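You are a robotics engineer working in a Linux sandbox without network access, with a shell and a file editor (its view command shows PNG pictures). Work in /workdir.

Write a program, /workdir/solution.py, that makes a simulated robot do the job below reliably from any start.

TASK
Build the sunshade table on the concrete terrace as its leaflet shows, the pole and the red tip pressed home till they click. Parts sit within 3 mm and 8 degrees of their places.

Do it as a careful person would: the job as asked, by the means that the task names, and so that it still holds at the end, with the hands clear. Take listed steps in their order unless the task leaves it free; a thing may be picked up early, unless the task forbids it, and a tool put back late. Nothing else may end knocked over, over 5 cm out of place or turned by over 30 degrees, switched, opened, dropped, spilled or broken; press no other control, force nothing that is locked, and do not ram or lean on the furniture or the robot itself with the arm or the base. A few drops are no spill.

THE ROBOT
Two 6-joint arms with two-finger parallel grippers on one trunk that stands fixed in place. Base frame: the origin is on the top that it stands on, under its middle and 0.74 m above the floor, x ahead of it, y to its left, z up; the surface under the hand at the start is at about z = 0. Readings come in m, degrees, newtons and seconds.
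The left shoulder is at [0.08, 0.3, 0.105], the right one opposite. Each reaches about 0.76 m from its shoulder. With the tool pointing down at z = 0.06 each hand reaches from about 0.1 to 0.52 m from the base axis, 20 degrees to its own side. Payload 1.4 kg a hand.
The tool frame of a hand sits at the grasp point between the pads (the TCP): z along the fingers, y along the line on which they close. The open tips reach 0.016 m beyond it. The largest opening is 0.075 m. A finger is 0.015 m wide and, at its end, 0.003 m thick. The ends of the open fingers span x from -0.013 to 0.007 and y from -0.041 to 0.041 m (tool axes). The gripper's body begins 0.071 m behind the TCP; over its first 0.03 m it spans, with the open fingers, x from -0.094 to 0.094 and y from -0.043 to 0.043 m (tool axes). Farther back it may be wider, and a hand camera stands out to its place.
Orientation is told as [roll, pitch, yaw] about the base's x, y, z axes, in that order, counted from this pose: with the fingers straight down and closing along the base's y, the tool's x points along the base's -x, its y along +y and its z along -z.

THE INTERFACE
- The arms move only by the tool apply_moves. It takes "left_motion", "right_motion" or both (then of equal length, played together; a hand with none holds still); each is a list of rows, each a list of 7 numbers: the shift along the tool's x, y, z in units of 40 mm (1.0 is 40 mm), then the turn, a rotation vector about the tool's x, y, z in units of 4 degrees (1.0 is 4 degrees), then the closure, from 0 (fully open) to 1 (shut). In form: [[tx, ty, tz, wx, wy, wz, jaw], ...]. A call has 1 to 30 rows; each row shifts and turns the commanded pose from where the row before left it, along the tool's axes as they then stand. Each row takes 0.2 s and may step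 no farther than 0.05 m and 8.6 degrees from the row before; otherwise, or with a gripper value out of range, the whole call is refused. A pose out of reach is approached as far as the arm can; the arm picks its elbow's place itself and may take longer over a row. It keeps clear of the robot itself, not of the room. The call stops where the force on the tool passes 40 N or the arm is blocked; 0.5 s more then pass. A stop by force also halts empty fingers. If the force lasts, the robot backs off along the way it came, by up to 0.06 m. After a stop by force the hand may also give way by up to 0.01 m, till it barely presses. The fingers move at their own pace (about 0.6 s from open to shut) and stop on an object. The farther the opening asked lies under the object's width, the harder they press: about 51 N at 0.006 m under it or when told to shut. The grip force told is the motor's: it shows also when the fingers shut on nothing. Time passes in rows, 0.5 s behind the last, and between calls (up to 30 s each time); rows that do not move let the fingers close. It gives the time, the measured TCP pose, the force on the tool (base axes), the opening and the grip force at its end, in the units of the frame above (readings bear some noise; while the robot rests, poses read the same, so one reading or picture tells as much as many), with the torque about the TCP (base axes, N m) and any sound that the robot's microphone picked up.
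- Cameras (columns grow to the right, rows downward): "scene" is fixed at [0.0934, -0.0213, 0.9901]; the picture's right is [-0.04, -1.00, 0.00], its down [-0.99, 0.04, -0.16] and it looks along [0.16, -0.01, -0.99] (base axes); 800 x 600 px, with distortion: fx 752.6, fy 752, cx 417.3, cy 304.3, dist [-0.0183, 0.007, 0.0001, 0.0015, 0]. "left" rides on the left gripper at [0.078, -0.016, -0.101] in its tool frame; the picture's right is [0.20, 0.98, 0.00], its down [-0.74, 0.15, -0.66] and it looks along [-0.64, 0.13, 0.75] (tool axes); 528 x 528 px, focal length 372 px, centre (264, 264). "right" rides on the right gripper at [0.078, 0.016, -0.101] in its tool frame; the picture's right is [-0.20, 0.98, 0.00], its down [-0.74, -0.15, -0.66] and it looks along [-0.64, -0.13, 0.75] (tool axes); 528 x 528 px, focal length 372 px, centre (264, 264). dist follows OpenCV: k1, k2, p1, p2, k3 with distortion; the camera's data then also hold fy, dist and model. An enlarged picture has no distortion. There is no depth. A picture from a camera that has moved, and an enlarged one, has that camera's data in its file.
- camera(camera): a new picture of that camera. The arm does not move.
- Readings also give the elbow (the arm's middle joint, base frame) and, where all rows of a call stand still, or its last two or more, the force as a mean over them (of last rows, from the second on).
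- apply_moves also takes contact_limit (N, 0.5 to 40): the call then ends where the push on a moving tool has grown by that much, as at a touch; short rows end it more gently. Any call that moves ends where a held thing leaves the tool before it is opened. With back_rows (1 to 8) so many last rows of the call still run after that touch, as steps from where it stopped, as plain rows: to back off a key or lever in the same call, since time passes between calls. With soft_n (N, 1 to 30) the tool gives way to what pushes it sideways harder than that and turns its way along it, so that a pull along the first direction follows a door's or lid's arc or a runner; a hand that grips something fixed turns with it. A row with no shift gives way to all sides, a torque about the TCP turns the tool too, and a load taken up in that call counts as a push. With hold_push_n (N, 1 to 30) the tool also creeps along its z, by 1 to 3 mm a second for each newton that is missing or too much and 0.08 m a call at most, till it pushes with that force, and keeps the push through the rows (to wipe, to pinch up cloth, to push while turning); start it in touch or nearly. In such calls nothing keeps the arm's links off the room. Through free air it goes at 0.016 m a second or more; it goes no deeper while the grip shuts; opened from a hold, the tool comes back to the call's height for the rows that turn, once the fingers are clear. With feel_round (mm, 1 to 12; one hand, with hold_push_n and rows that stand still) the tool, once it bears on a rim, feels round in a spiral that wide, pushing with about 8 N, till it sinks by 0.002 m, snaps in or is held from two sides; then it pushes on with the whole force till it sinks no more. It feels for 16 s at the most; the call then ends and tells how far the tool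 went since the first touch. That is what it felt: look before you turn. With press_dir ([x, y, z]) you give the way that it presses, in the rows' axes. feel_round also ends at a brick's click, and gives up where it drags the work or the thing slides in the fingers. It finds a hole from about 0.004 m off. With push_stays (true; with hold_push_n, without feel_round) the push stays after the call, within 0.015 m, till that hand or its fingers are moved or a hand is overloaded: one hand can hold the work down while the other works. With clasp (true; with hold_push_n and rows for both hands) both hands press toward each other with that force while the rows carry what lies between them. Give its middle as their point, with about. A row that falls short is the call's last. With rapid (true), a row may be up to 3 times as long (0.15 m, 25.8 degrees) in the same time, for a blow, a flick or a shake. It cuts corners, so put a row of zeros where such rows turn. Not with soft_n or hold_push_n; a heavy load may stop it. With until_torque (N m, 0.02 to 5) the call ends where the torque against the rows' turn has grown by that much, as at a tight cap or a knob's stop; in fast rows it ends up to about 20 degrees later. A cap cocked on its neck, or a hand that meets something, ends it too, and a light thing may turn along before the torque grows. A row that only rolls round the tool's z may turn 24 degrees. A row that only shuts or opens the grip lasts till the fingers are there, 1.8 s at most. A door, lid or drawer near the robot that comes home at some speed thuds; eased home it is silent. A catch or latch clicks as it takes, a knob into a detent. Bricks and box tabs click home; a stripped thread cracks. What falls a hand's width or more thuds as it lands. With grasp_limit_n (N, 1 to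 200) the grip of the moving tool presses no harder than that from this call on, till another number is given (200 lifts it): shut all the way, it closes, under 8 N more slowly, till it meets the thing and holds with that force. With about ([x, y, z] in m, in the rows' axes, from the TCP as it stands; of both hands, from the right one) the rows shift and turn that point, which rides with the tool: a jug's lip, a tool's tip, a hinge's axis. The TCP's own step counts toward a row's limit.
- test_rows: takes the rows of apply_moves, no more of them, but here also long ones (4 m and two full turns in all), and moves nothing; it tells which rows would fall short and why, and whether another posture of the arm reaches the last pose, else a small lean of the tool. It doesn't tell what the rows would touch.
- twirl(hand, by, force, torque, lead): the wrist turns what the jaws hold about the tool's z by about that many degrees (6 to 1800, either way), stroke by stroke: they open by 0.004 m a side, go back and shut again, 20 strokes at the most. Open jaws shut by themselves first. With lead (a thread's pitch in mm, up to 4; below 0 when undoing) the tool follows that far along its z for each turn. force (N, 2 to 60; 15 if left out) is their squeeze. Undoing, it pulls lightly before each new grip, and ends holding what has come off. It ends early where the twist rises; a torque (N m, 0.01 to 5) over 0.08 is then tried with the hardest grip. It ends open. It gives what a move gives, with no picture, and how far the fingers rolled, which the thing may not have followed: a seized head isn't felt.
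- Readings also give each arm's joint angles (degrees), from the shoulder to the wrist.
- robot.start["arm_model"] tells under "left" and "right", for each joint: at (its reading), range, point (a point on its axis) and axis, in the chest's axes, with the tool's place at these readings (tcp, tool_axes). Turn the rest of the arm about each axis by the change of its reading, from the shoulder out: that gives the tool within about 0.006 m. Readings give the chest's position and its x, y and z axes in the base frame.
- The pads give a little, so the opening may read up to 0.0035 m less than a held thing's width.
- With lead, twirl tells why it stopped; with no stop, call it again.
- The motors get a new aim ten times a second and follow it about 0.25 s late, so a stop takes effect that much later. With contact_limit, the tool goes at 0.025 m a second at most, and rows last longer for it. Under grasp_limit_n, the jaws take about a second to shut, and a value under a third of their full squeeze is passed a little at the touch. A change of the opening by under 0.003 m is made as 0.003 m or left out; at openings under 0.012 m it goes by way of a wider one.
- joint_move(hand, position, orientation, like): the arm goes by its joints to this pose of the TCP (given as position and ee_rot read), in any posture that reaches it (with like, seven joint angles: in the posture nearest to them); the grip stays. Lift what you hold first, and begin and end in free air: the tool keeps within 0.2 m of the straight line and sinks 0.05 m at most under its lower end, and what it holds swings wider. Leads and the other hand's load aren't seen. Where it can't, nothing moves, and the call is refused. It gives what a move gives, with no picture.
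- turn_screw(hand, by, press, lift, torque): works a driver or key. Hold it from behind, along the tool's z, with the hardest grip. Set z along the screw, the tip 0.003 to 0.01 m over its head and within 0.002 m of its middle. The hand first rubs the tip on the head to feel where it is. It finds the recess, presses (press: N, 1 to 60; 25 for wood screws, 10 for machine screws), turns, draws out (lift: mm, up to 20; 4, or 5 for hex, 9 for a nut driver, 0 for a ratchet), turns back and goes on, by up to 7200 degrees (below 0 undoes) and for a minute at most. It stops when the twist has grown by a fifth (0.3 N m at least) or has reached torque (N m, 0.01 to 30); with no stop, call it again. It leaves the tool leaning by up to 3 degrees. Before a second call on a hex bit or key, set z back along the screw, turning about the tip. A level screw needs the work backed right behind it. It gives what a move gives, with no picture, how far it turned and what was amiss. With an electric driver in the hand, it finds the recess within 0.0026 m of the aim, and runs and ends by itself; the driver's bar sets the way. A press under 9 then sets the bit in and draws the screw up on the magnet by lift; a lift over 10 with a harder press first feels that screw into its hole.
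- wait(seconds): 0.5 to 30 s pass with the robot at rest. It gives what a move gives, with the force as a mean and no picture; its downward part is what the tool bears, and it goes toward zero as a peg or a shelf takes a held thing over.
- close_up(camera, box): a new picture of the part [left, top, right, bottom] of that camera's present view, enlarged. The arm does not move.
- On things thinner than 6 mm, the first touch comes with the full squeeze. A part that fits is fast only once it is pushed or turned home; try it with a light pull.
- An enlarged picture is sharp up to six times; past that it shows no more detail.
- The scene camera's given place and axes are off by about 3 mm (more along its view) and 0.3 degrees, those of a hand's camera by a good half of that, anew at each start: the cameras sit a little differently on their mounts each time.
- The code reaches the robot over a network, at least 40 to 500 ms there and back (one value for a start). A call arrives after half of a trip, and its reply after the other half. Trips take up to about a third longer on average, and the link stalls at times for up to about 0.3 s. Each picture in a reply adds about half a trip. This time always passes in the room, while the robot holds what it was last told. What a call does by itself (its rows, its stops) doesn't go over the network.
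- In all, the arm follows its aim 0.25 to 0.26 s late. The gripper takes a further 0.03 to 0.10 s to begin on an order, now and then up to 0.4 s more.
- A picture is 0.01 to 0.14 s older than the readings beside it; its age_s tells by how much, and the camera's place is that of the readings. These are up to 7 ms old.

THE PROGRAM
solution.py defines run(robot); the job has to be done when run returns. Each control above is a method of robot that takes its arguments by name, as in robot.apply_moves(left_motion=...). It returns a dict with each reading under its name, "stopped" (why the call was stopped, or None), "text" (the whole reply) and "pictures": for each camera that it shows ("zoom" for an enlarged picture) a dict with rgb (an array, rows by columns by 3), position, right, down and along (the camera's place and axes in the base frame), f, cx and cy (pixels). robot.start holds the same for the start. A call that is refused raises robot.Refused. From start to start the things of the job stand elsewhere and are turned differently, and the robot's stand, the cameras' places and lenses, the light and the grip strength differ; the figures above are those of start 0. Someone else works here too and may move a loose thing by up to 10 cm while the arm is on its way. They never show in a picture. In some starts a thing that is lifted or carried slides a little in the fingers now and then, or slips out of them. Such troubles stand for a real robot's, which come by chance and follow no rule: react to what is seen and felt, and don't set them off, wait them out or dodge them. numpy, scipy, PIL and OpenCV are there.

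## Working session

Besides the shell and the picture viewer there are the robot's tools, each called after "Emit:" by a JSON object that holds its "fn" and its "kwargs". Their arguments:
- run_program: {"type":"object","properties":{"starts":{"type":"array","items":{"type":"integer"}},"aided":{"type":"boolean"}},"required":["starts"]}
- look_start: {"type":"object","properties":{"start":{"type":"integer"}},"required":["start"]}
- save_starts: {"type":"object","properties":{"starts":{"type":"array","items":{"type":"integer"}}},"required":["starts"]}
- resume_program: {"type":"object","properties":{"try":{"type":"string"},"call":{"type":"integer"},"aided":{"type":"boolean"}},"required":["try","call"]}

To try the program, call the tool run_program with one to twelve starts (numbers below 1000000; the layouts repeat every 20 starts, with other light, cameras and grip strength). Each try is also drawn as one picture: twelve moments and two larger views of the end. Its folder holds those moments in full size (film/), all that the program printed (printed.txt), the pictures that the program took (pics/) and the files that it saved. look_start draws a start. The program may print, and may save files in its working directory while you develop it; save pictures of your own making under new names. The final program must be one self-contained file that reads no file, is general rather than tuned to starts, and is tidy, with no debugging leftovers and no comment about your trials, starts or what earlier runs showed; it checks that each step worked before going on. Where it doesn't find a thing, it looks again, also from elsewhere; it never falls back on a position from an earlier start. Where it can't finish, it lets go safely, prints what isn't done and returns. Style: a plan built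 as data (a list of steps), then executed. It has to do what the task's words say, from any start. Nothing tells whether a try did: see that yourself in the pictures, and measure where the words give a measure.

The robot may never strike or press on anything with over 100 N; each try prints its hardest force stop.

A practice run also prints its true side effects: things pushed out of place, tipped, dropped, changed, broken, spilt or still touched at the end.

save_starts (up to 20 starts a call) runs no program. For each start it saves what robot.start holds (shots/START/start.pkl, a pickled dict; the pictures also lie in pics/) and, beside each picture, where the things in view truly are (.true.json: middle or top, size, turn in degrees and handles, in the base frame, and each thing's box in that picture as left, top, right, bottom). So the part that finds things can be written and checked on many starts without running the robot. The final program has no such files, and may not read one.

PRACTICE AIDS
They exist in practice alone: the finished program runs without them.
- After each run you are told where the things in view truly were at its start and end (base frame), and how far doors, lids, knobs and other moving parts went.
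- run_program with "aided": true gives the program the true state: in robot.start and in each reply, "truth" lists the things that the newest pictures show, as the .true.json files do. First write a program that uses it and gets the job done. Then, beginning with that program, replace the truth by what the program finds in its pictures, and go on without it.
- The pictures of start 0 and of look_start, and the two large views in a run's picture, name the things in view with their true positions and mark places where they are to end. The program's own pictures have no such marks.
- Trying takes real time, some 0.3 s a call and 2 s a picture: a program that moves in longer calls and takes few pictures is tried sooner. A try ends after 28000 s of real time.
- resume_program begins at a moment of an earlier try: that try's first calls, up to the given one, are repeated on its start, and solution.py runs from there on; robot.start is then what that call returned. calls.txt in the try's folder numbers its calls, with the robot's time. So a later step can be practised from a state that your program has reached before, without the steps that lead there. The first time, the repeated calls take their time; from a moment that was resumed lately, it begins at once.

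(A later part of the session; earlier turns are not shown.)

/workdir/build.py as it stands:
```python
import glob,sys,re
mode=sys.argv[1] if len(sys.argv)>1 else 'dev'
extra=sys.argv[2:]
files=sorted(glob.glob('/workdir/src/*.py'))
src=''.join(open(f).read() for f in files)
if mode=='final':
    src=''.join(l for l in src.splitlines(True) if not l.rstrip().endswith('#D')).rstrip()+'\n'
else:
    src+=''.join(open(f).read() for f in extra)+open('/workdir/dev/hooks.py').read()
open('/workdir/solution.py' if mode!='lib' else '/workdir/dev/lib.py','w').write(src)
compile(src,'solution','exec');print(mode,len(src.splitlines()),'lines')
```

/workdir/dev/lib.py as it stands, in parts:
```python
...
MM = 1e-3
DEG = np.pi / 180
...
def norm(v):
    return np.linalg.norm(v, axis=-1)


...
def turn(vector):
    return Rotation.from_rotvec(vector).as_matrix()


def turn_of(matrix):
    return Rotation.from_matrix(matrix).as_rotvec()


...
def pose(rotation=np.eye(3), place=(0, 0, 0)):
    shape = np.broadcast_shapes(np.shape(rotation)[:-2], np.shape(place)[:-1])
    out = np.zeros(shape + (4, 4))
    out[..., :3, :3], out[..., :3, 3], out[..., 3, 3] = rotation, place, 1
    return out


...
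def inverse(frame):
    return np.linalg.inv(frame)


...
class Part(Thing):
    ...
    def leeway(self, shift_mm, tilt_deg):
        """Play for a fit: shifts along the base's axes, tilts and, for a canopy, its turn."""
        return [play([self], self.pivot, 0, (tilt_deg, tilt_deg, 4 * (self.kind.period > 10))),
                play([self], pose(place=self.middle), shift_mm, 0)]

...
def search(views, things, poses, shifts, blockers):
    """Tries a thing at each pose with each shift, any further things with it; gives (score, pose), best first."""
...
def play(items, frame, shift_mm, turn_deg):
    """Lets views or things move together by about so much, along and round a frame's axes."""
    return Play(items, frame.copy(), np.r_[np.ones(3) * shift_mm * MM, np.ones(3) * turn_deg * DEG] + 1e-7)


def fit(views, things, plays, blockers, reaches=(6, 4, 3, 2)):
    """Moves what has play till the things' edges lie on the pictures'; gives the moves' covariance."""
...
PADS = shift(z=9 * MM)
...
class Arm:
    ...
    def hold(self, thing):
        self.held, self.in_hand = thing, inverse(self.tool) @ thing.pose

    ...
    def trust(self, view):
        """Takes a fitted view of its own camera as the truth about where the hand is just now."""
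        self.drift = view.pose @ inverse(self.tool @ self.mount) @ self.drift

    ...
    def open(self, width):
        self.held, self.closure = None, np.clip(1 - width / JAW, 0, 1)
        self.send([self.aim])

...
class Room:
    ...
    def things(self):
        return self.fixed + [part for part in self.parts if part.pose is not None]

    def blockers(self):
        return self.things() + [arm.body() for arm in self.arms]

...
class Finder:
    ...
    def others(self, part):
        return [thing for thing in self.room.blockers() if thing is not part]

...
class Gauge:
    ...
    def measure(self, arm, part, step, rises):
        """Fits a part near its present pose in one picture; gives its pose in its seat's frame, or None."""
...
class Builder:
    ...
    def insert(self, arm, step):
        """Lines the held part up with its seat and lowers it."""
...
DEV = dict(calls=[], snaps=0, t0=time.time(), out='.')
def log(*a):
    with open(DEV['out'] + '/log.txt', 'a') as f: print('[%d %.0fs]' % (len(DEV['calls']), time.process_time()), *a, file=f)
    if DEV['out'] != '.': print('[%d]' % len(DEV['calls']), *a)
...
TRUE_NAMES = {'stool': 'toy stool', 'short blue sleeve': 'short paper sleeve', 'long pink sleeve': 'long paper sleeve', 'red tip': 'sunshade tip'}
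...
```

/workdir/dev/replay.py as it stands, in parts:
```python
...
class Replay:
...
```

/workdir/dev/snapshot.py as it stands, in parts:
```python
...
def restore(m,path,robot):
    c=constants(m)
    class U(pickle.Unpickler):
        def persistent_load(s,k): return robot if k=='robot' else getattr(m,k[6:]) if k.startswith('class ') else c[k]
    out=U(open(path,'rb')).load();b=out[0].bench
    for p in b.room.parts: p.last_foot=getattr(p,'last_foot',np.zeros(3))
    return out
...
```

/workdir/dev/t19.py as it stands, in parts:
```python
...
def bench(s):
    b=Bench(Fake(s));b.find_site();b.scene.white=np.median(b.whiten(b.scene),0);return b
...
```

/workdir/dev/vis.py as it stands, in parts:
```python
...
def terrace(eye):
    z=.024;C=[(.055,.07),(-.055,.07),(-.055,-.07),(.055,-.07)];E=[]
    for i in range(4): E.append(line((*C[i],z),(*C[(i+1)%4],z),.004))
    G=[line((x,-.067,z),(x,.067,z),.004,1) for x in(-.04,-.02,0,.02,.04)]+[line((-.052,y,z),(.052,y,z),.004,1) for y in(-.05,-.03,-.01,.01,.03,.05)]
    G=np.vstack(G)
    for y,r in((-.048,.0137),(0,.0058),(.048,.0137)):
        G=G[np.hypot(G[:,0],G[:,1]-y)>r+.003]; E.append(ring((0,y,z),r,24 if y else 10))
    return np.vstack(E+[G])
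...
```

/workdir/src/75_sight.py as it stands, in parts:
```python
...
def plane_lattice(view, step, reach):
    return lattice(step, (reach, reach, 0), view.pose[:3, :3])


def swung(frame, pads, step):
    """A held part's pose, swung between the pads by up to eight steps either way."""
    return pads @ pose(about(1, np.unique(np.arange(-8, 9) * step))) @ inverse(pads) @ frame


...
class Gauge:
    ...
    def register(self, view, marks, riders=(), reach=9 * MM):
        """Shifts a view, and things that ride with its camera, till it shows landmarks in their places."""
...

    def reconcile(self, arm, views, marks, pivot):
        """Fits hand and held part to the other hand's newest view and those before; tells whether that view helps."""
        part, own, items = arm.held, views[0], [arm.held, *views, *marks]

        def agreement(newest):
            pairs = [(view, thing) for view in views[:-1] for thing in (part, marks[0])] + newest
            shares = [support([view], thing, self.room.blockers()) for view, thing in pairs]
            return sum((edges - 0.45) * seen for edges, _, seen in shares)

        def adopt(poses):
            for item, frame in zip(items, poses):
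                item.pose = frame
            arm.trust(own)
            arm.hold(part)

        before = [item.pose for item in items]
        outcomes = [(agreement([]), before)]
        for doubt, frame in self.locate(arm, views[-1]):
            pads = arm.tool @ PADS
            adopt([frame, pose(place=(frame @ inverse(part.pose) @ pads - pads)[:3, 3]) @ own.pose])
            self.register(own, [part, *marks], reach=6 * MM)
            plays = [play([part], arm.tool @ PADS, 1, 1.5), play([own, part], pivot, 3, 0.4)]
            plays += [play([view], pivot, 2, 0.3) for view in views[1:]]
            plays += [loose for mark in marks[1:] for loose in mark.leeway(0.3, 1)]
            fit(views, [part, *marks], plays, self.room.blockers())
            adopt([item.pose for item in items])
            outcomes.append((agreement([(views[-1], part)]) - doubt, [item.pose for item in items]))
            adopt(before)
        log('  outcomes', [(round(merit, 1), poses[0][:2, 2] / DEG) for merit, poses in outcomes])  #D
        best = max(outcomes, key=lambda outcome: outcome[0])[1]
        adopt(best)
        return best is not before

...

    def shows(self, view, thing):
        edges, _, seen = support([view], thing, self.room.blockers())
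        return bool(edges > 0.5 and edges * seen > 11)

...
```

```bash
cd /workdir && V=1 python3 dev/t32.py runs/021_start18:0773 runs/020_start1:0711 runs/020_start1:0868 runs/020_start9:0893 runs/021_start14:0979 runs/020_start11:0213 runs/020_start11:0990 runs/021_start17:0653 runs/020_start1:0328 runs/020_start9:0341 runs/020_start11:0421 2>&1 | grep -v -E 'support|in hand' | sed 's/np.float64//g;s/array//g' | cut -c1-220; cat /tmp/s1.txt | grep runs/
```

```text
[773]   outcomes [((19.4), ([0.4, 0. ])), ((27.8), ([-3.7, -0.7])), ((30.4), ([-1.3,  0.2]))]
[773]   line up [ 0.1  0.6 12.1] tilt [-1.3  0.2] drift [-0.4  0.3 -0.4] ways [-163.6 -111.1] [[85, 67], [100, 85]]
021_start18 773 red tip prior 0.5 fit 1.3 true 5 err [-0.2  0.7 -0.4] views 1  <<<<
[711]   outcomes [((22.1), ([-0.6,  0.1])), ((24.4), ([-9.2, -1.2])), ((26.9), ([-1.5, -0. ]))]
[711]   line up [ 1.4  0.4 12.2] tilt [-1.5 -0. ] drift [ 1.5  0.6 -0.4] ways [-163.1  -97.4] [[85, 90], [62, 75]]
/020_start1 711 red tip prior 0.5 fit 1.5 true 7 err [ 0.2  0.4 -0.3] views 1  <<<<
[868]   outcomes [((19.1), ([-0.5, -0.1])), ((29.3), ([ 1.2, -4.8])), ((31.7), ([-0.1, -2.5]))]
[868]   line up [ 1.9  1.8 12. ] tilt [-0.1 -2.5] drift [-0.  -0.  -0.2] ways [-75.7 171.3] [[88, 79], [73, 75]]
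/020_start1 868 red tip prior 0.6 fit 2.5 true 6 err [-0.1  0.4 -0.5] views 1  <<<<
[893]   outcomes [((17.3), ([0.4, 0.3])), ((33.1), ([ 2.7, -5.8])), ((39.5), ([ 1.6, -3. ]))]
[893]   line up [-1.  -0.4  8.9] tilt [ 1.6 -3. ] drift [ 0.6 -0.6 -0.6] ways [-77.  177.9] [[87, 84], [90, 83]]
/020_start9 893 red tip prior 0.5 fit 3.4 true 6 err [ 0.3  0.  -0.7] views 1  <<<<
[979]   outcomes [((23.8), ([-0.3,  1. ])), ((46.2), ([5. , 2.2])), ((46.7), ([2.5, 1.7]))]
[979]   line up [ 0.3 -0.5 11.8] tilt [2.5 1.7] drift [-0.4  0.5  0.3] ways [-179.9   72.6] [[89, 80], [95, 71]]
021_start14 979 red tip prior 0.9 fit 3.0 true 5 err [-0.2 -0.2  0.3] views 1  <<<<
[213]   outcomes [((110.7), ([0. , 0.2])), ((143.7), ([ 4.5, -3.8])), ((74.6), ([ 2.3, -0.3]))]
[213]   line up [-4.   2.9 10.9] tilt [ 4.5 -3.8] drift [-1.3  1.3  0. ] ways [156.2 -88.5] [[72, 96], [75, 95]]
020_start11 213 stool prior 0.2 fit 5.9 true 2 err [-2.5  0.7 -1.7] views 1  <<<<
[990]   outcomes [((14.5), ([ 4.2, 11.4])), ((32.5), ([4. , 9.9])), ((36.8), ([ 4. , 12.4]))]
[990]   line up [-2.1 -4.3 12.6] tilt [ 4.  12.4] drift [-0.2  1.1  0.3] ways [  77.  -167.3] [[87, 67], [85, 92]]
020_start11 990 red tip prior 0.1 fit 13.2 true 16 err [-0.3 -1.1 -0.2] views 1  <<<<
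[653]   outcomes [((62.8), ([-0.4,  0.2])), ((58.5), ([-3.6, -3.6])), ((55.9), ([-1.5, -0.5]))]
[653]   line up [0.6 0.6 9.7] tilt [-0.4  0.2] drift [-0.1 -0.1 -0.6] ways [-136.5] [[91, 80]]
021_start17 653 long pink sleeve prior 0.1 fit 0.4 true 5 err [ 4.4  5.6 -3.3] views 1 wants another view <<<<
[328]   outcomes [((28.0), ([0.3, 0.9])), ((41.9), ([0.2, 0.9])), ((42.9), ([0.3, 0.9]))]
[328]   line up [-0.4 -2.4  6.1] tilt [0.3 0.9] drift [-0.2 -1.7 -4.3] ways [94.4] [[100, 0], [100, 82]]
[328]   outcomes [((63.8), ([0.3, 0.9])), ((46.1), ([-2.5,  2.3])), ((56.7), ([0.3, 0.8]))]
[328]   line up [-0.4 -2.4  6.1] tilt [0.3 0.9] drift [-0.2 -1.7 -4.3] ways [94.4] [[100, 0], [100, 82]]
/020_start1 328 short blue sleeve prior 0.8 fit 0.9 true 1 err [ 0.7 -2.1 -4.9] views 2 wants another view <<<<
[341]   outcomes [((29.1), ([ 0. , -0.1])), ((43.0), ([-0.2, -0.1])), ((44.0), ([-0.1, -0.1]))]
[341]   line up [-0.7  0.6 12.2] tilt [-0.1 -0.1] drift [-0.   0.6  1. ] ways [-110.4] [[100, 0], [98, 82]]
[341]   outcomes [((70.2), ([-0.1, -0.1])), ((89.8), ([ 0., -0.]))]
[341]   line up [-1.3 -0.8 12.8] tilt [ 0. -0.] drift [-0.5 -0.9  1.6] ways [-110.4 -100.2] [[100, 0], [98, 82], [100, 86]]
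[341]   outcomes [((141.6), ([ 0., -0.])), ((156.1), ([-0., -0.])), ((157.1), ([0., 0.]))]
[341]   line up [-1.3 -1.  13. ] tilt [0. 0.] drift [-0.6 -1.   1.7] ways [-110.4 -100.2 -110. ] [[100, 0], [98, 83], [100, 86], [98, 82]]
[341]   outcomes [((183.6), ([0., 0.])), ((196.4), ([-0., -0.])), ((197.4), ([-0., -0.]))]
[341]   line up [-1.3 -1.1 13.1] tilt [-0. -0.] drift [-0.6 -1.2  1.8] ways [-110.3 -100.2 -110.  -110. ] [[100, 0], [98, 83], [100, 86], [98, 81], [98, 88]]
/020_start9 341 short blue sleeve prior 0.1 fit 0.0 true 0 err [-0.3 -0.1  0.1] views 4 the short blue sleeve and its seat are not seen from two sides 
[421]   outcomes [((28.6), ([-0.5,  0.7])), ((43.0), ([1.4, 1.1])), ((44.0), ([1.1, 0.3]))]
[421]   line up [-1.7  0.3 13.5] tilt [1.1 0.3] drift [-1.1  1.2  0.9] ways [-96.2] [[98, 0], [100, 88]]
[421]   outcomes [((63.8), ([1.1, 0.3])), ((49.4), ([3.3, 0.9])), ((56.5), ([1.2, 0.2]))]
[421]   line up [-1.7  0.3 13.5] tilt [1.1 0.3] drift [-1.1  1.2  0.9] ways [-96.2] [[98, 0], [100, 88]]
[421]   outcomes [((63.8), ([1.1, 0.3])), ((81.7), ([1.3, 0.3]))]
[421]   line up [-1.9 -1.4 13.6] tilt [1.3 0.3] drift [-1.3 -0.5  0.9] ways [-96.2 -87.8] [[98, 0], [100, 88], [98, 89]]
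[421]   outcomes [((67.9), ([1.3, 0.3])), ((79.0), ([1.7, 0.6])), ((81.8), ([1.4, 0.2]))]
[421]   line up [-1.8 -0.5 13.5] tilt [1.4 0.2] drift [-1.2  0.3  0.8] ways [ -96.2 -113. ] [[98, 0], [100, 82], [100, 89], [100, 85]]
020_start11 421 short blue sleeve prior 0.2 fit 1.4 true 2 err [-0.4 -0.4 -0.5] views 4 the short blue sleeve and its seat are not seen from two sides 
runs/022_start15 1352
```

```bash
cd /workdir && python3 - <<'EOF'
s=open('/workdir/src/75_sight.py').read()
a=s.index('    def reconcile(');b=s.index('    def shows(')
s=s[:a]+'''    def reconcile(self, arm, views, marks, pivot):
        """Fits hand and held part to their own view and the other hand's, unless the last doesn't show the part."""
        part, own = arm.held, views[0]
        before = [(item, item.pose) for item in (part, *views, *marks)]
        self.locate(arm, views[-1])
        own.pose = arm.tool @ arm.mount
        self.register(own, [part, *marks], reach=6 * MM)
        plays = [play([part], arm.tool @ PADS, 1, 1.5), play([own, part], pivot, 3, 0.4)]
        plays += [play([view], pivot, 2, 0.3) for view in views[1:]]
        plays += [loose for mark in marks[1:] for loose in mark.leeway(0.3, 1)]
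        fit(views, [part, *marks], plays, self.room.blockers())
        arm.trust(own)
        shown = self.shows(views[-1], part)
        for item, frame in [] if shown else before:
            item.pose = frame
        arm.trust(own)
        arm.hold(part)
        return shown

    def locate(self, arm, view):
        """Finds the held part in the other hand's view: the hand may be a little off, the part swung in its fingers."""
        part, pads = arm.held, arm.tool @ PADS
        step, expected = 1.5 * MM / part.size, part.pose
        found = search([view], [part], swung(expected, pads, step), plane_lattice(view, 0.6 * MM, 10 * MM),
                       self.finder.others(part))
        part.pose = max(found, key=lambda entry: entry[0] - 0.003 * norm(entry[1][:3, 2] - expected[:3, 2]) / step)[1]
        arm.drift = pose(place=(part.pose @ inverse(expected) @ pads - pads)[:3, 3]) @ arm.drift

'''+s[b:]
open('/workdir/src/75_sight.py','w').write(s)
EOF
python3 build.py lib; (time python3 dev/t32.py runs/021_start{1,2,5,6,8,12,14,15,17,18,19} runs/020_start{1,9,11} runs/022_start15) > /tmp/l2.txt 2>&1;  cat /tmp/l2.txt | grep -E '<<<<|Error|real|views [3-4]|wants'; cat /tmp/s1.txt | grep runs/
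```

```text
lib 2188 lines
/021_start1 470 long pink sleeve prior 0.1 fit 3.7 true 4 err [ 1.5 -1.3 -1. ] views 1 wants another view 
/021_start1 537 large canopy prior 0.3 fit 0.5 true 1 err [-1.9  1.8 -1.2] views 2  <<<<
/021_start2 511 long pink sleeve prior 0.0 fit 1.2 true 1 err [-0.6 -0.1 -0.3] views 1 wants another view 
/021_start5 148 stool prior 0.3 fit 2.7 true 2 err [-0.1 -0.  -2. ] views 1  <<<<
/021_start5 314 bamboo pole prior 0.4 fit 4.7 true 5 err [-0.1 -0.5  1.5] views 2 wants another view 
/021_start5 460 short blue sleeve prior 0.7 fit 3.4 true 3 err [ 1.4 -1.5 -0.5] views 1 wants another view 
/021_start5 706 large canopy prior 0.3 fit 0.5 true 1 err [-2.1  1.5 -0.7] views 2  <<<<
/021_start5 822 small canopy prior 0.3 fit 0.4 true 0 err [-0.5  1.8 -1.2] views 2  <<<<
/021_start8 438 long pink sleeve prior 0.4 fit 0.1 true 0 err [ 0.9 -0.1  1. ] views 1 wants another view 
/021_start8 511 large canopy prior 0.3 fit 0.3 true 0 err [ 0.6  2.6 -1. ] views 2  <<<<
021_start12 244 bamboo pole prior 0.1 fit 3.3 true 3 err [-0.1  0.4 -1.8] views 1  <<<<
021_start12 577 large canopy prior 0.3 fit 0.8 true 1 err [ 2.4  0.1 -0.1] views 2  <<<<
021_start14 723 large canopy prior 0.3 fit 0.4 true 1 err [-0.1  2.4  0.1] views 2  <<<<
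021_start17 372 bamboo pole prior 0.5 fit 2.9 true 3 err [-0.2 -0.3 -0.6] views 1 wants another view 
021_start17 731 large canopy prior 0.1 fit 0.6 true 1 err [-2.1  1.4 -1.6] views 2  <<<<
021_start19 650 large canopy prior 0.3 fit 0.3 true 0 err [-1.2  2.1 -0.1] views 2  <<<<
/020_start1 328 short blue sleeve prior 0.8 fit 4.6 true 1 err [ 1.  -0.9 -0. ] views 2 wants another view <<<<
/020_start1 711 red tip prior 0.5 fit 9.3 true 7 err [-1.  -0.7  0.1] views 1  <<<<
/020_start9 272 bamboo pole prior 0.3 fit 0.7 true 1 err [-0.8  1.   0.9] views 1 wants another view 
/020_start9 341 short blue sleeve prior 0.1 fit 0.0 true 0 err [-0.3 -0.1  0.1] views 4 the short blue sleeve and its seat are not seen from two sides 
/020_start9 364 short blue sleeve prior 0.0 fit 0.2 true 0 err [-0.6  0.2 -0.4] views 4 the short blue sleeve and its seat are not seen from two sides 
/020_start9 423 short blue sleeve prior 0.1 fit 0.2 true 0 err [-0.  -0.8  0.5] views 3  
/020_start9 695 large canopy prior 0.6 fit 0.3 true 0 err [ 1.1 -2.2 -1.2] views 2  <<<<
020_start11 213 stool prior 0.2 fit 5.9 true 2 err [-2.5  0.7 -1.7] views 1  <<<<
020_start11 421 short blue sleeve prior 0.2 fit 1.2 true 2 err [-0.5 -0.8 -0.4] views 4 the short blue sleeve and its seat are not seen from two sides 
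020_start11 448 short blue sleeve prior 0.1 fit 0.2 true 1 err [-0.8  0.5 -0.3] views 3  
020_start11 699 large canopy prior 0.3 fit 0.1 true 0 err [2.2 0.3 0.1] views 2  <<<<
020_start11 892 red tip prior 0.6 fit 2.1 true 1 err [ 0.1 -1.8  0.2] views 1  <<<<
020_start11 990 red tip prior 0.1 fit 10.8 true 16 err [-0.3 -1.1 -0.3] views 1  <<<<
real	2m56.941s
runs/022_start15 1352
```

```bash
cd /workdir && V=1 python3 dev/t32.py runs/021_start1:0470 runs/021_start2:0511 runs/021_start5:0460 runs/021_start8:0438 runs/021_start17:0372 runs/020_start9:0272 runs/020_start1:0328  2>&1 | grep -v -E 'support|in hand' | sed 's/np.float64//g;s/array//g' | cut -c1-220; grep -E ' (470|511|460|438|372|272) ' /tmp/l1.txt
```

```text
[470]   line up [-1.1 -3.5 13. ] tilt [-3.1 -1.9] drift [-2.6 -4.4  0.6] ways [148.8] [[79, 20], [99, 78]]
/021_start1 470 long pink sleeve prior 0.1 fit 3.7 true 4 err [ 1.5 -1.3 -1. ] views 1 wants another view 
[511]   line up [-1.1 -1.9 11.7] tilt [-1.  -0.6] drift [-1.8 -1.  -0.3] ways [114.9] [[99, 46], [100, 94]]
/021_start2 511 long pink sleeve prior 0.0 fit 1.2 true 1 err [-0.6 -0.1 -0.3] views 1 wants another view 
[460]   line up [ 1.2 -0.1 12.5] tilt [-3.  -1.6] drift [ 0.5 -1.9 -0.6] ways [153.5] [[98, 31], [100, 84]]
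/021_start5 460 short blue sleeve prior 0.7 fit 3.4 true 3 err [ 1.4 -1.5 -0.5] views 1 wants another view 
[438]   line up [-1.1 -1.1 13. ] tilt [0. 0.] drift [ 0.1 -0.5  1. ] ways [-133.4] [[100, 46], [99, 77]]
/021_start8 438 long pink sleeve prior 0.4 fit 0.1 true 0 err [ 0.9 -0.1  1. ] views 1 wants another view 
[372]   line up [ 0.6  2.  16. ] tilt [-0.6  2.9] drift [0.1 3.2 4.2] ways [-156.7] [[83, 47], [53, 98]]
021_start17 372 bamboo pole prior 0.5 fit 2.9 true 3 err [-0.2 -0.3 -0.6] views 1 wants another view 
[272]   line up [-1.7  0.2 16.4] tilt [ 0.7 -0.2] drift [-0.5 -0.2  0.3] ways [137.6] [[72, 100], [89, 21]]
/020_start9 272 bamboo pole prior 0.3 fit 0.7 true 1 err [-0.8  1.   0.9] views 1 wants another view 
[328]   line up [-0.4 -2.4  6.1] tilt [0.2 0.9] drift [-0.3 -1.7 -4.3] ways [94.4] [[100, 0], [100, 82]]
[328]   line up [ 1.  -1.6 11. ] tilt [-3.6  2.8] drift [-1.   0.   0.8] ways [137.5] [[87, 0], [6, 89], [100, 80]]
/020_start1 328 short blue sleeve prior 0.8 fit 4.6 true 1 err [ 1.  -0.9 -0. ] views 2 wants another view <<<<
/021_start1 470 long pink sleeve prior 0.1 fit 2.8 true 4 err [-0.1  0.1 -0.5] views 1  
/021_start2 511 long pink sleeve prior 0.0 fit 1.1 true 1 err [-0.6 -0.1 -0.3] views 1 wants another view 
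/021_start5 460 short blue sleeve prior 0.7 fit 2.7 true 3 err [-0.4 -0.6 -0.6] views 1  
/021_start8 438 long pink sleeve prior 0.4 fit 0.1 true 0 err [ 0.9 -0.1  1. ] views 1 wants another view 
/021_start8 511 large canopy prior 0.3 fit 0.5 true 0 err [ 0.5  2.3 -0.7] views 2  <<<<
021_start17 372 bamboo pole prior 0.5 fit 2.7 true 3 err [-0.5 -0.5  0.6] views 1  
/020_start9 272 bamboo pole prior 0.3 fit 0.7 true 1 err [-0.8  1.   1. ] views 1 wants another view 
```

```bash
cd /workdir && python3 - <<'EOF'
s=open('/workdir/src/75_sight.py').read()
a=s.index('    def reconcile(');b=s.index('    def shows(')
s=s[:a]+'''    def reconcile(self, arm, views, marks, pivot):
        """Fits hand and held part to their own view and the other hand's; tells whether the last shows the part."""
        part, own, items = arm.held, views[0], [arm.held, *views, *marks]

        def adopt(poses):
            for item, frame in zip(items, poses):
                item.pose = frame
            arm.trust(own)
            arm.hold(part)

        before = [item.pose for item in items]
        outcomes = [(0, before)]
        for frame in self.locate(arm, views[-1]):
            pads = arm.tool @ PADS
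            adopt([frame, pose(place=(frame @ inverse(part.pose) @ pads - pads)[:3, 3]) @ own.pose])
            self.register(own, [part, *marks], reach=6 * MM)
            plays = [play([part], arm.tool @ PADS, 1, 1.5), play([own, part], pivot, 3, 0.4)]
            plays += [play([view], pivot, 2, 0.3) for view in views[1:]]
            plays += [loose for mark in marks[1:] for loose in mark.leeway(0.3, 1)]
            fit(views, [part, *marks], plays, self.room.blockers())
            adopt([item.pose for item in items])
            shown = sum(self.shows(view, thing) for view in views for thing in (part, marks[0]))
            outcomes.append((shown * self.shows(views[-1], part), [item.pose for item in items]))
            adopt(before)
        log('  outcomes', [(merit, poses[0][:2, 2] / DEG) for merit, poses in outcomes[1:]])  #D
        shown, poses = max(outcomes, key=lambda outcome: outcome[0])
        adopt(poses)
        return shown > 0

    def locate(self, arm, view):
        """Where the other hand's view has the held part: swung between the pads if that fits better, and not swung."""
        part = arm.held
        step = 1.5 * MM / part.size
        found = search([view], [part], swung(part.pose, arm.tool @ PADS, step), plane_lattice(view, 0.6 * MM, 10 * MM),
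                       self.finder.others(part))
        scores, frames = map(np.array, zip(*found))
        steps = norm(frames[:, :3, 2] - part.pose[:3, 2]) / step
        return frames[list(dict.fromkeys([np.argmax(scores - 0.003 * steps), np.argmin(steps)]))]

'''+s[b:]
open('/workdir/src/75_sight.py','w').write(s)
EOF
python3 build.py lib; (time python3 dev/t32.py runs/021_start{1,2,5,6,8,12,14,15,17,18,19} runs/020_start{1,9,11} runs/022_start15) > /tmp/l2.txt 2>&1;  cat /tmp/l2.txt | grep -v "large canopy"| grep -E '<<<<|Error|real|views [3-4]|wants'; cat /tmp/s1.txt | grep runs/
```

```text
lib 2199 lines
/021_start2 511 long pink sleeve prior 0.0 fit 1.2 true 1 err [-0.6 -0.1 -0.3] views 1 wants another view 
/021_start5 148 stool prior 0.3 fit 2.7 true 2 err [-0.1 -0.  -2. ] views 1  <<<<
/021_start5 314 bamboo pole prior 0.4 fit 4.7 true 5 err [-0.1 -0.5  1.5] views 2 wants another view 
/021_start5 822 small canopy prior 0.3 fit 0.4 true 0 err [-0.5  1.8 -1.2] views 2  <<<<
/021_start8 438 long pink sleeve prior 0.4 fit 0.1 true 0 err [ 0.9 -0.1  1. ] views 1 wants another view 
021_start12 244 bamboo pole prior 0.1 fit 3.3 true 3 err [-0.1  0.4 -1.8] views 1  <<<<
/020_start1 328 short blue sleeve prior 0.8 fit 4.6 true 1 err [ 1.  -0.9 -0. ] views 2 wants another view <<<<
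/020_start1 711 red tip prior 0.5 fit 9.3 true 7 err [-1.  -0.7  0.1] views 1  <<<<
/020_start9 272 bamboo pole prior 0.3 fit 0.7 true 1 err [-0.8  1.   0.9] views 1 wants another view 
/020_start9 341 short blue sleeve prior 0.1 fit 0.0 true 0 err [-0.3 -0.1  0.1] views 4 the short blue sleeve and its seat are not seen from two sides 
/020_start9 364 short blue sleeve prior 0.0 fit 0.2 true 0 err [-0.6  0.2 -0.4] views 4 the short blue sleeve and its seat are not seen from two sides 
/020_start9 423 short blue sleeve prior 0.1 fit 0.2 true 0 err [-0.  -0.8  0.5] views 3  
020_start11 213 stool prior 0.2 fit 5.9 true 2 err [-2.5  0.7 -1.7] views 1  <<<<
020_start11 421 short blue sleeve prior 0.2 fit 1.7 true 2 err [-0.5 -0.6 -0.5] views 4 the short blue sleeve and its seat are not seen from two sides 
020_start11 448 short blue sleeve prior 0.1 fit 0.2 true 1 err [-0.8  0.5 -0.3] views 3  
020_start11 892 red tip prior 0.6 fit 2.1 true 1 err [ 0.1 -1.8  0.2] views 1  <<<<
020_start11 990 red tip prior 0.1 fit 10.8 true 16 err [-0.3 -1.1 -0.3] views 1  <<<<
real	3m8.104s
runs/022_start15 1352
runs/022_start6 821
```

```bash
cd /workdir && cat > dev/t36.py <<'EOF'
"""measure on snapshots against the truth"""
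import sys,glob,os;sys.path.insert(0,'dev')
import lib,snapshot
from lib import *
from replay import Replay,End
V=os.environ.get('V');DEV['out']='view'
if not V: lib.log=lambda *a:None
if not os.environ.get('SNAP'): lib.snap=lambda *a:None
def tilt(p): return np.arccos(np.clip(p[2,2],-1,1))/DEG
def job(run,f,rp):
    rp.i=i=int(os.path.basename(f)[:4]);DEV['calls'][:]=[(0,0,{})]*i
    b,(arm,p,step,rises)=snapshot.restore(lib,f,rp)
    for t in b.room.things(): t.pose=pose(turn(turn_of(t.pose[:3,:3])),t.pose[:3,3])
    tr=[t for t in rp.calls[i][2]['truth'] if t['name']==TRUE_NAMES.get(p.name,p.name)]
    tr=min(tr,key=lambda t:norm(t['centre']-p.middle)) if tr else {'tilt':np.nan,'centre':np.full(3,np.nan)}
    ter=[t for c in rp.calls[:i] for t in c[2].get('truth') or [] if t['name']=='concrete terrace'][-1]
    off=np.r_[b.bench.terrace.pose[:2,3]-ter['centre'][:2],0]
    try: o=b.gauge.measure(arm,p,step,rises)
    except End: return
    e=(p.middle-tr['centre']-off)/MM
    bad=o is None or abs(tilt(p.pose)-tr['tilt'])>3 or abs(e[2])>1.8
    print(run[-11:],i,p.name,rises/MM,'fit %.1f true %.0f'%(tilt(p.pose),tr['tilt']),'err',e,'NONE' if o is None else '','<<<<' if bad else '',flush=True)
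for run in sys.argv[1:]:
    run,_,at=run.partition(':');rp=Replay(run)
    for f in sorted(glob.glob(run+'/state/*%s_measure.pkl'%at)): job(run,f,rp)
EOF
(python3 dev/t36.py runs/022_start6 runs/021_start{1,2,5,8,12,14} > /tmp/m1.txt 2>&1 &  python3 dev/t36.py  runs/021_start{15,17,18,19} runs/020_start{1,9,11} runs/022_start15 > /tmp/m2.txt 2>&1; wait); cat /tmp/m1.txt /tmp/m2.txt | wc -l;  cat /tmp/m1.txt /tmp/m2.txt | grep -E '<<<<|Error|start6 32'
```

```text
237
/022_start6 325 stool 15.0 fit 10.4 true 9 err [-0.6  1.1 -2. ]  <<<<
/021_start2 299 bamboo pole 10.0 fit 0.5 true 0 err [ 0.6  0.4 -3.9]  <<<<
/021_start5 354 bamboo pole 10.0 fit 0.1 true 1 err [0.9 0.4 5.2]  <<<<
/021_start5 407 bamboo pole 10.0 fit 0.1 true 0 err [-0.3 -1.   1.9]  <<<<
021_start12 803 red tip 10.0 fit 0.7 true 8 err [-0.3  0.5  1. ]  <<<<
021_start14 653 large canopy 10.0 fit 7.0 true 10 err [-2.3 -3.6 -0.3]  <<<<
021_start14 993 red tip 15.0 fit 5.0 true 90 err [176.2  -9.4 176.9] NONE <<<<
021_start14 996 red tip 15.0 fit 5.3 true 90 err [177.8 -10.6 168.4] NONE <<<<
021_start14 999 red tip 15.0 fit 5.2 true 90 err [174.1  -5.9 179.6] NONE <<<<
021_start17 412 bamboo pole 10.0 fit 0.4 true 0 err [1.1 0.  3.4]  <<<<
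021_start18 277 bamboo pole 10.0 fit 0.8 true 0 err [ 1.  -0.2  2.1]  <<<<
021_start18 832 red tip 10.0 fit 13.8 true 23 err [ 2.9  1.7 -0.3]  <<<<
021_start18 996 red tip 10.0 fit 4.3 true 11 err [-0.9  1.1 -0.7]  <<<<
021_start18 1019 red tip 15.0 fit 0.1 true 90 err [171.4 118.3 149.3] NONE <<<<
021_start18 1022 red tip 15.0 fit 0.2 true 90 err [169.2 119.  148.6] NONE <<<<
021_start18 1026 red tip 15.0 fit 0.2 true 90 err [171.1 116.9 143.3] NONE <<<<
021_start19 429 short blue sleeve 10.0 fit 0.6 true 0 err [-0.1  0.5  2.6]  <<<<
021_start19 867 red tip 10.0 fit 7.7 true 2 err [-0.5 -1.1  0.6]  <<<<
/020_start1 343 short blue sleeve 10.0 fit 0.5 true 1 err [-0.6  0.  -0. ] NONE <<<<
/020_start1 751 red tip 10.0 fit 12.2 true 6 err [-0.8 -1.5  0.2]  <<<<
/020_start1 781 red tip 15.0 fit 0.1 true 90 err [134.7 -21.4 149.2] NONE <<<<
/020_start1 783 red tip 15.0 fit 0.3 true 90 err [132.8 -19.1 148.5] NONE <<<<
/020_start1 785 red tip 15.0 fit 0.1 true 90 err [134.2 -19.1 150.2] NONE <<<<
/020_start9 726 large canopy 10.0 fit 0.5 true 0 err [ 0.3 -1.  -4.6]  <<<<
020_start11 1069 red tip 10.0 fit 2.8 true 7 err [-0.4  0.1  0. ]  <<<<
022_start15 638 short blue sleeve 10.0 fit 0.8 true 1 err [-0.  -0.2  3.2]  <<<<
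022_start15 863 long pink sleeve 10.0 fit 0.9 true 0 err [-0.   1.4  2. ]  <<<<
```

```bash
cd /workdir && python3 build.py dev && grep -c DROP solution.py; rm -rf runs/01[0-8]_*/pics runs/00*/pics
```

```text
dev 2199 lines
2
```

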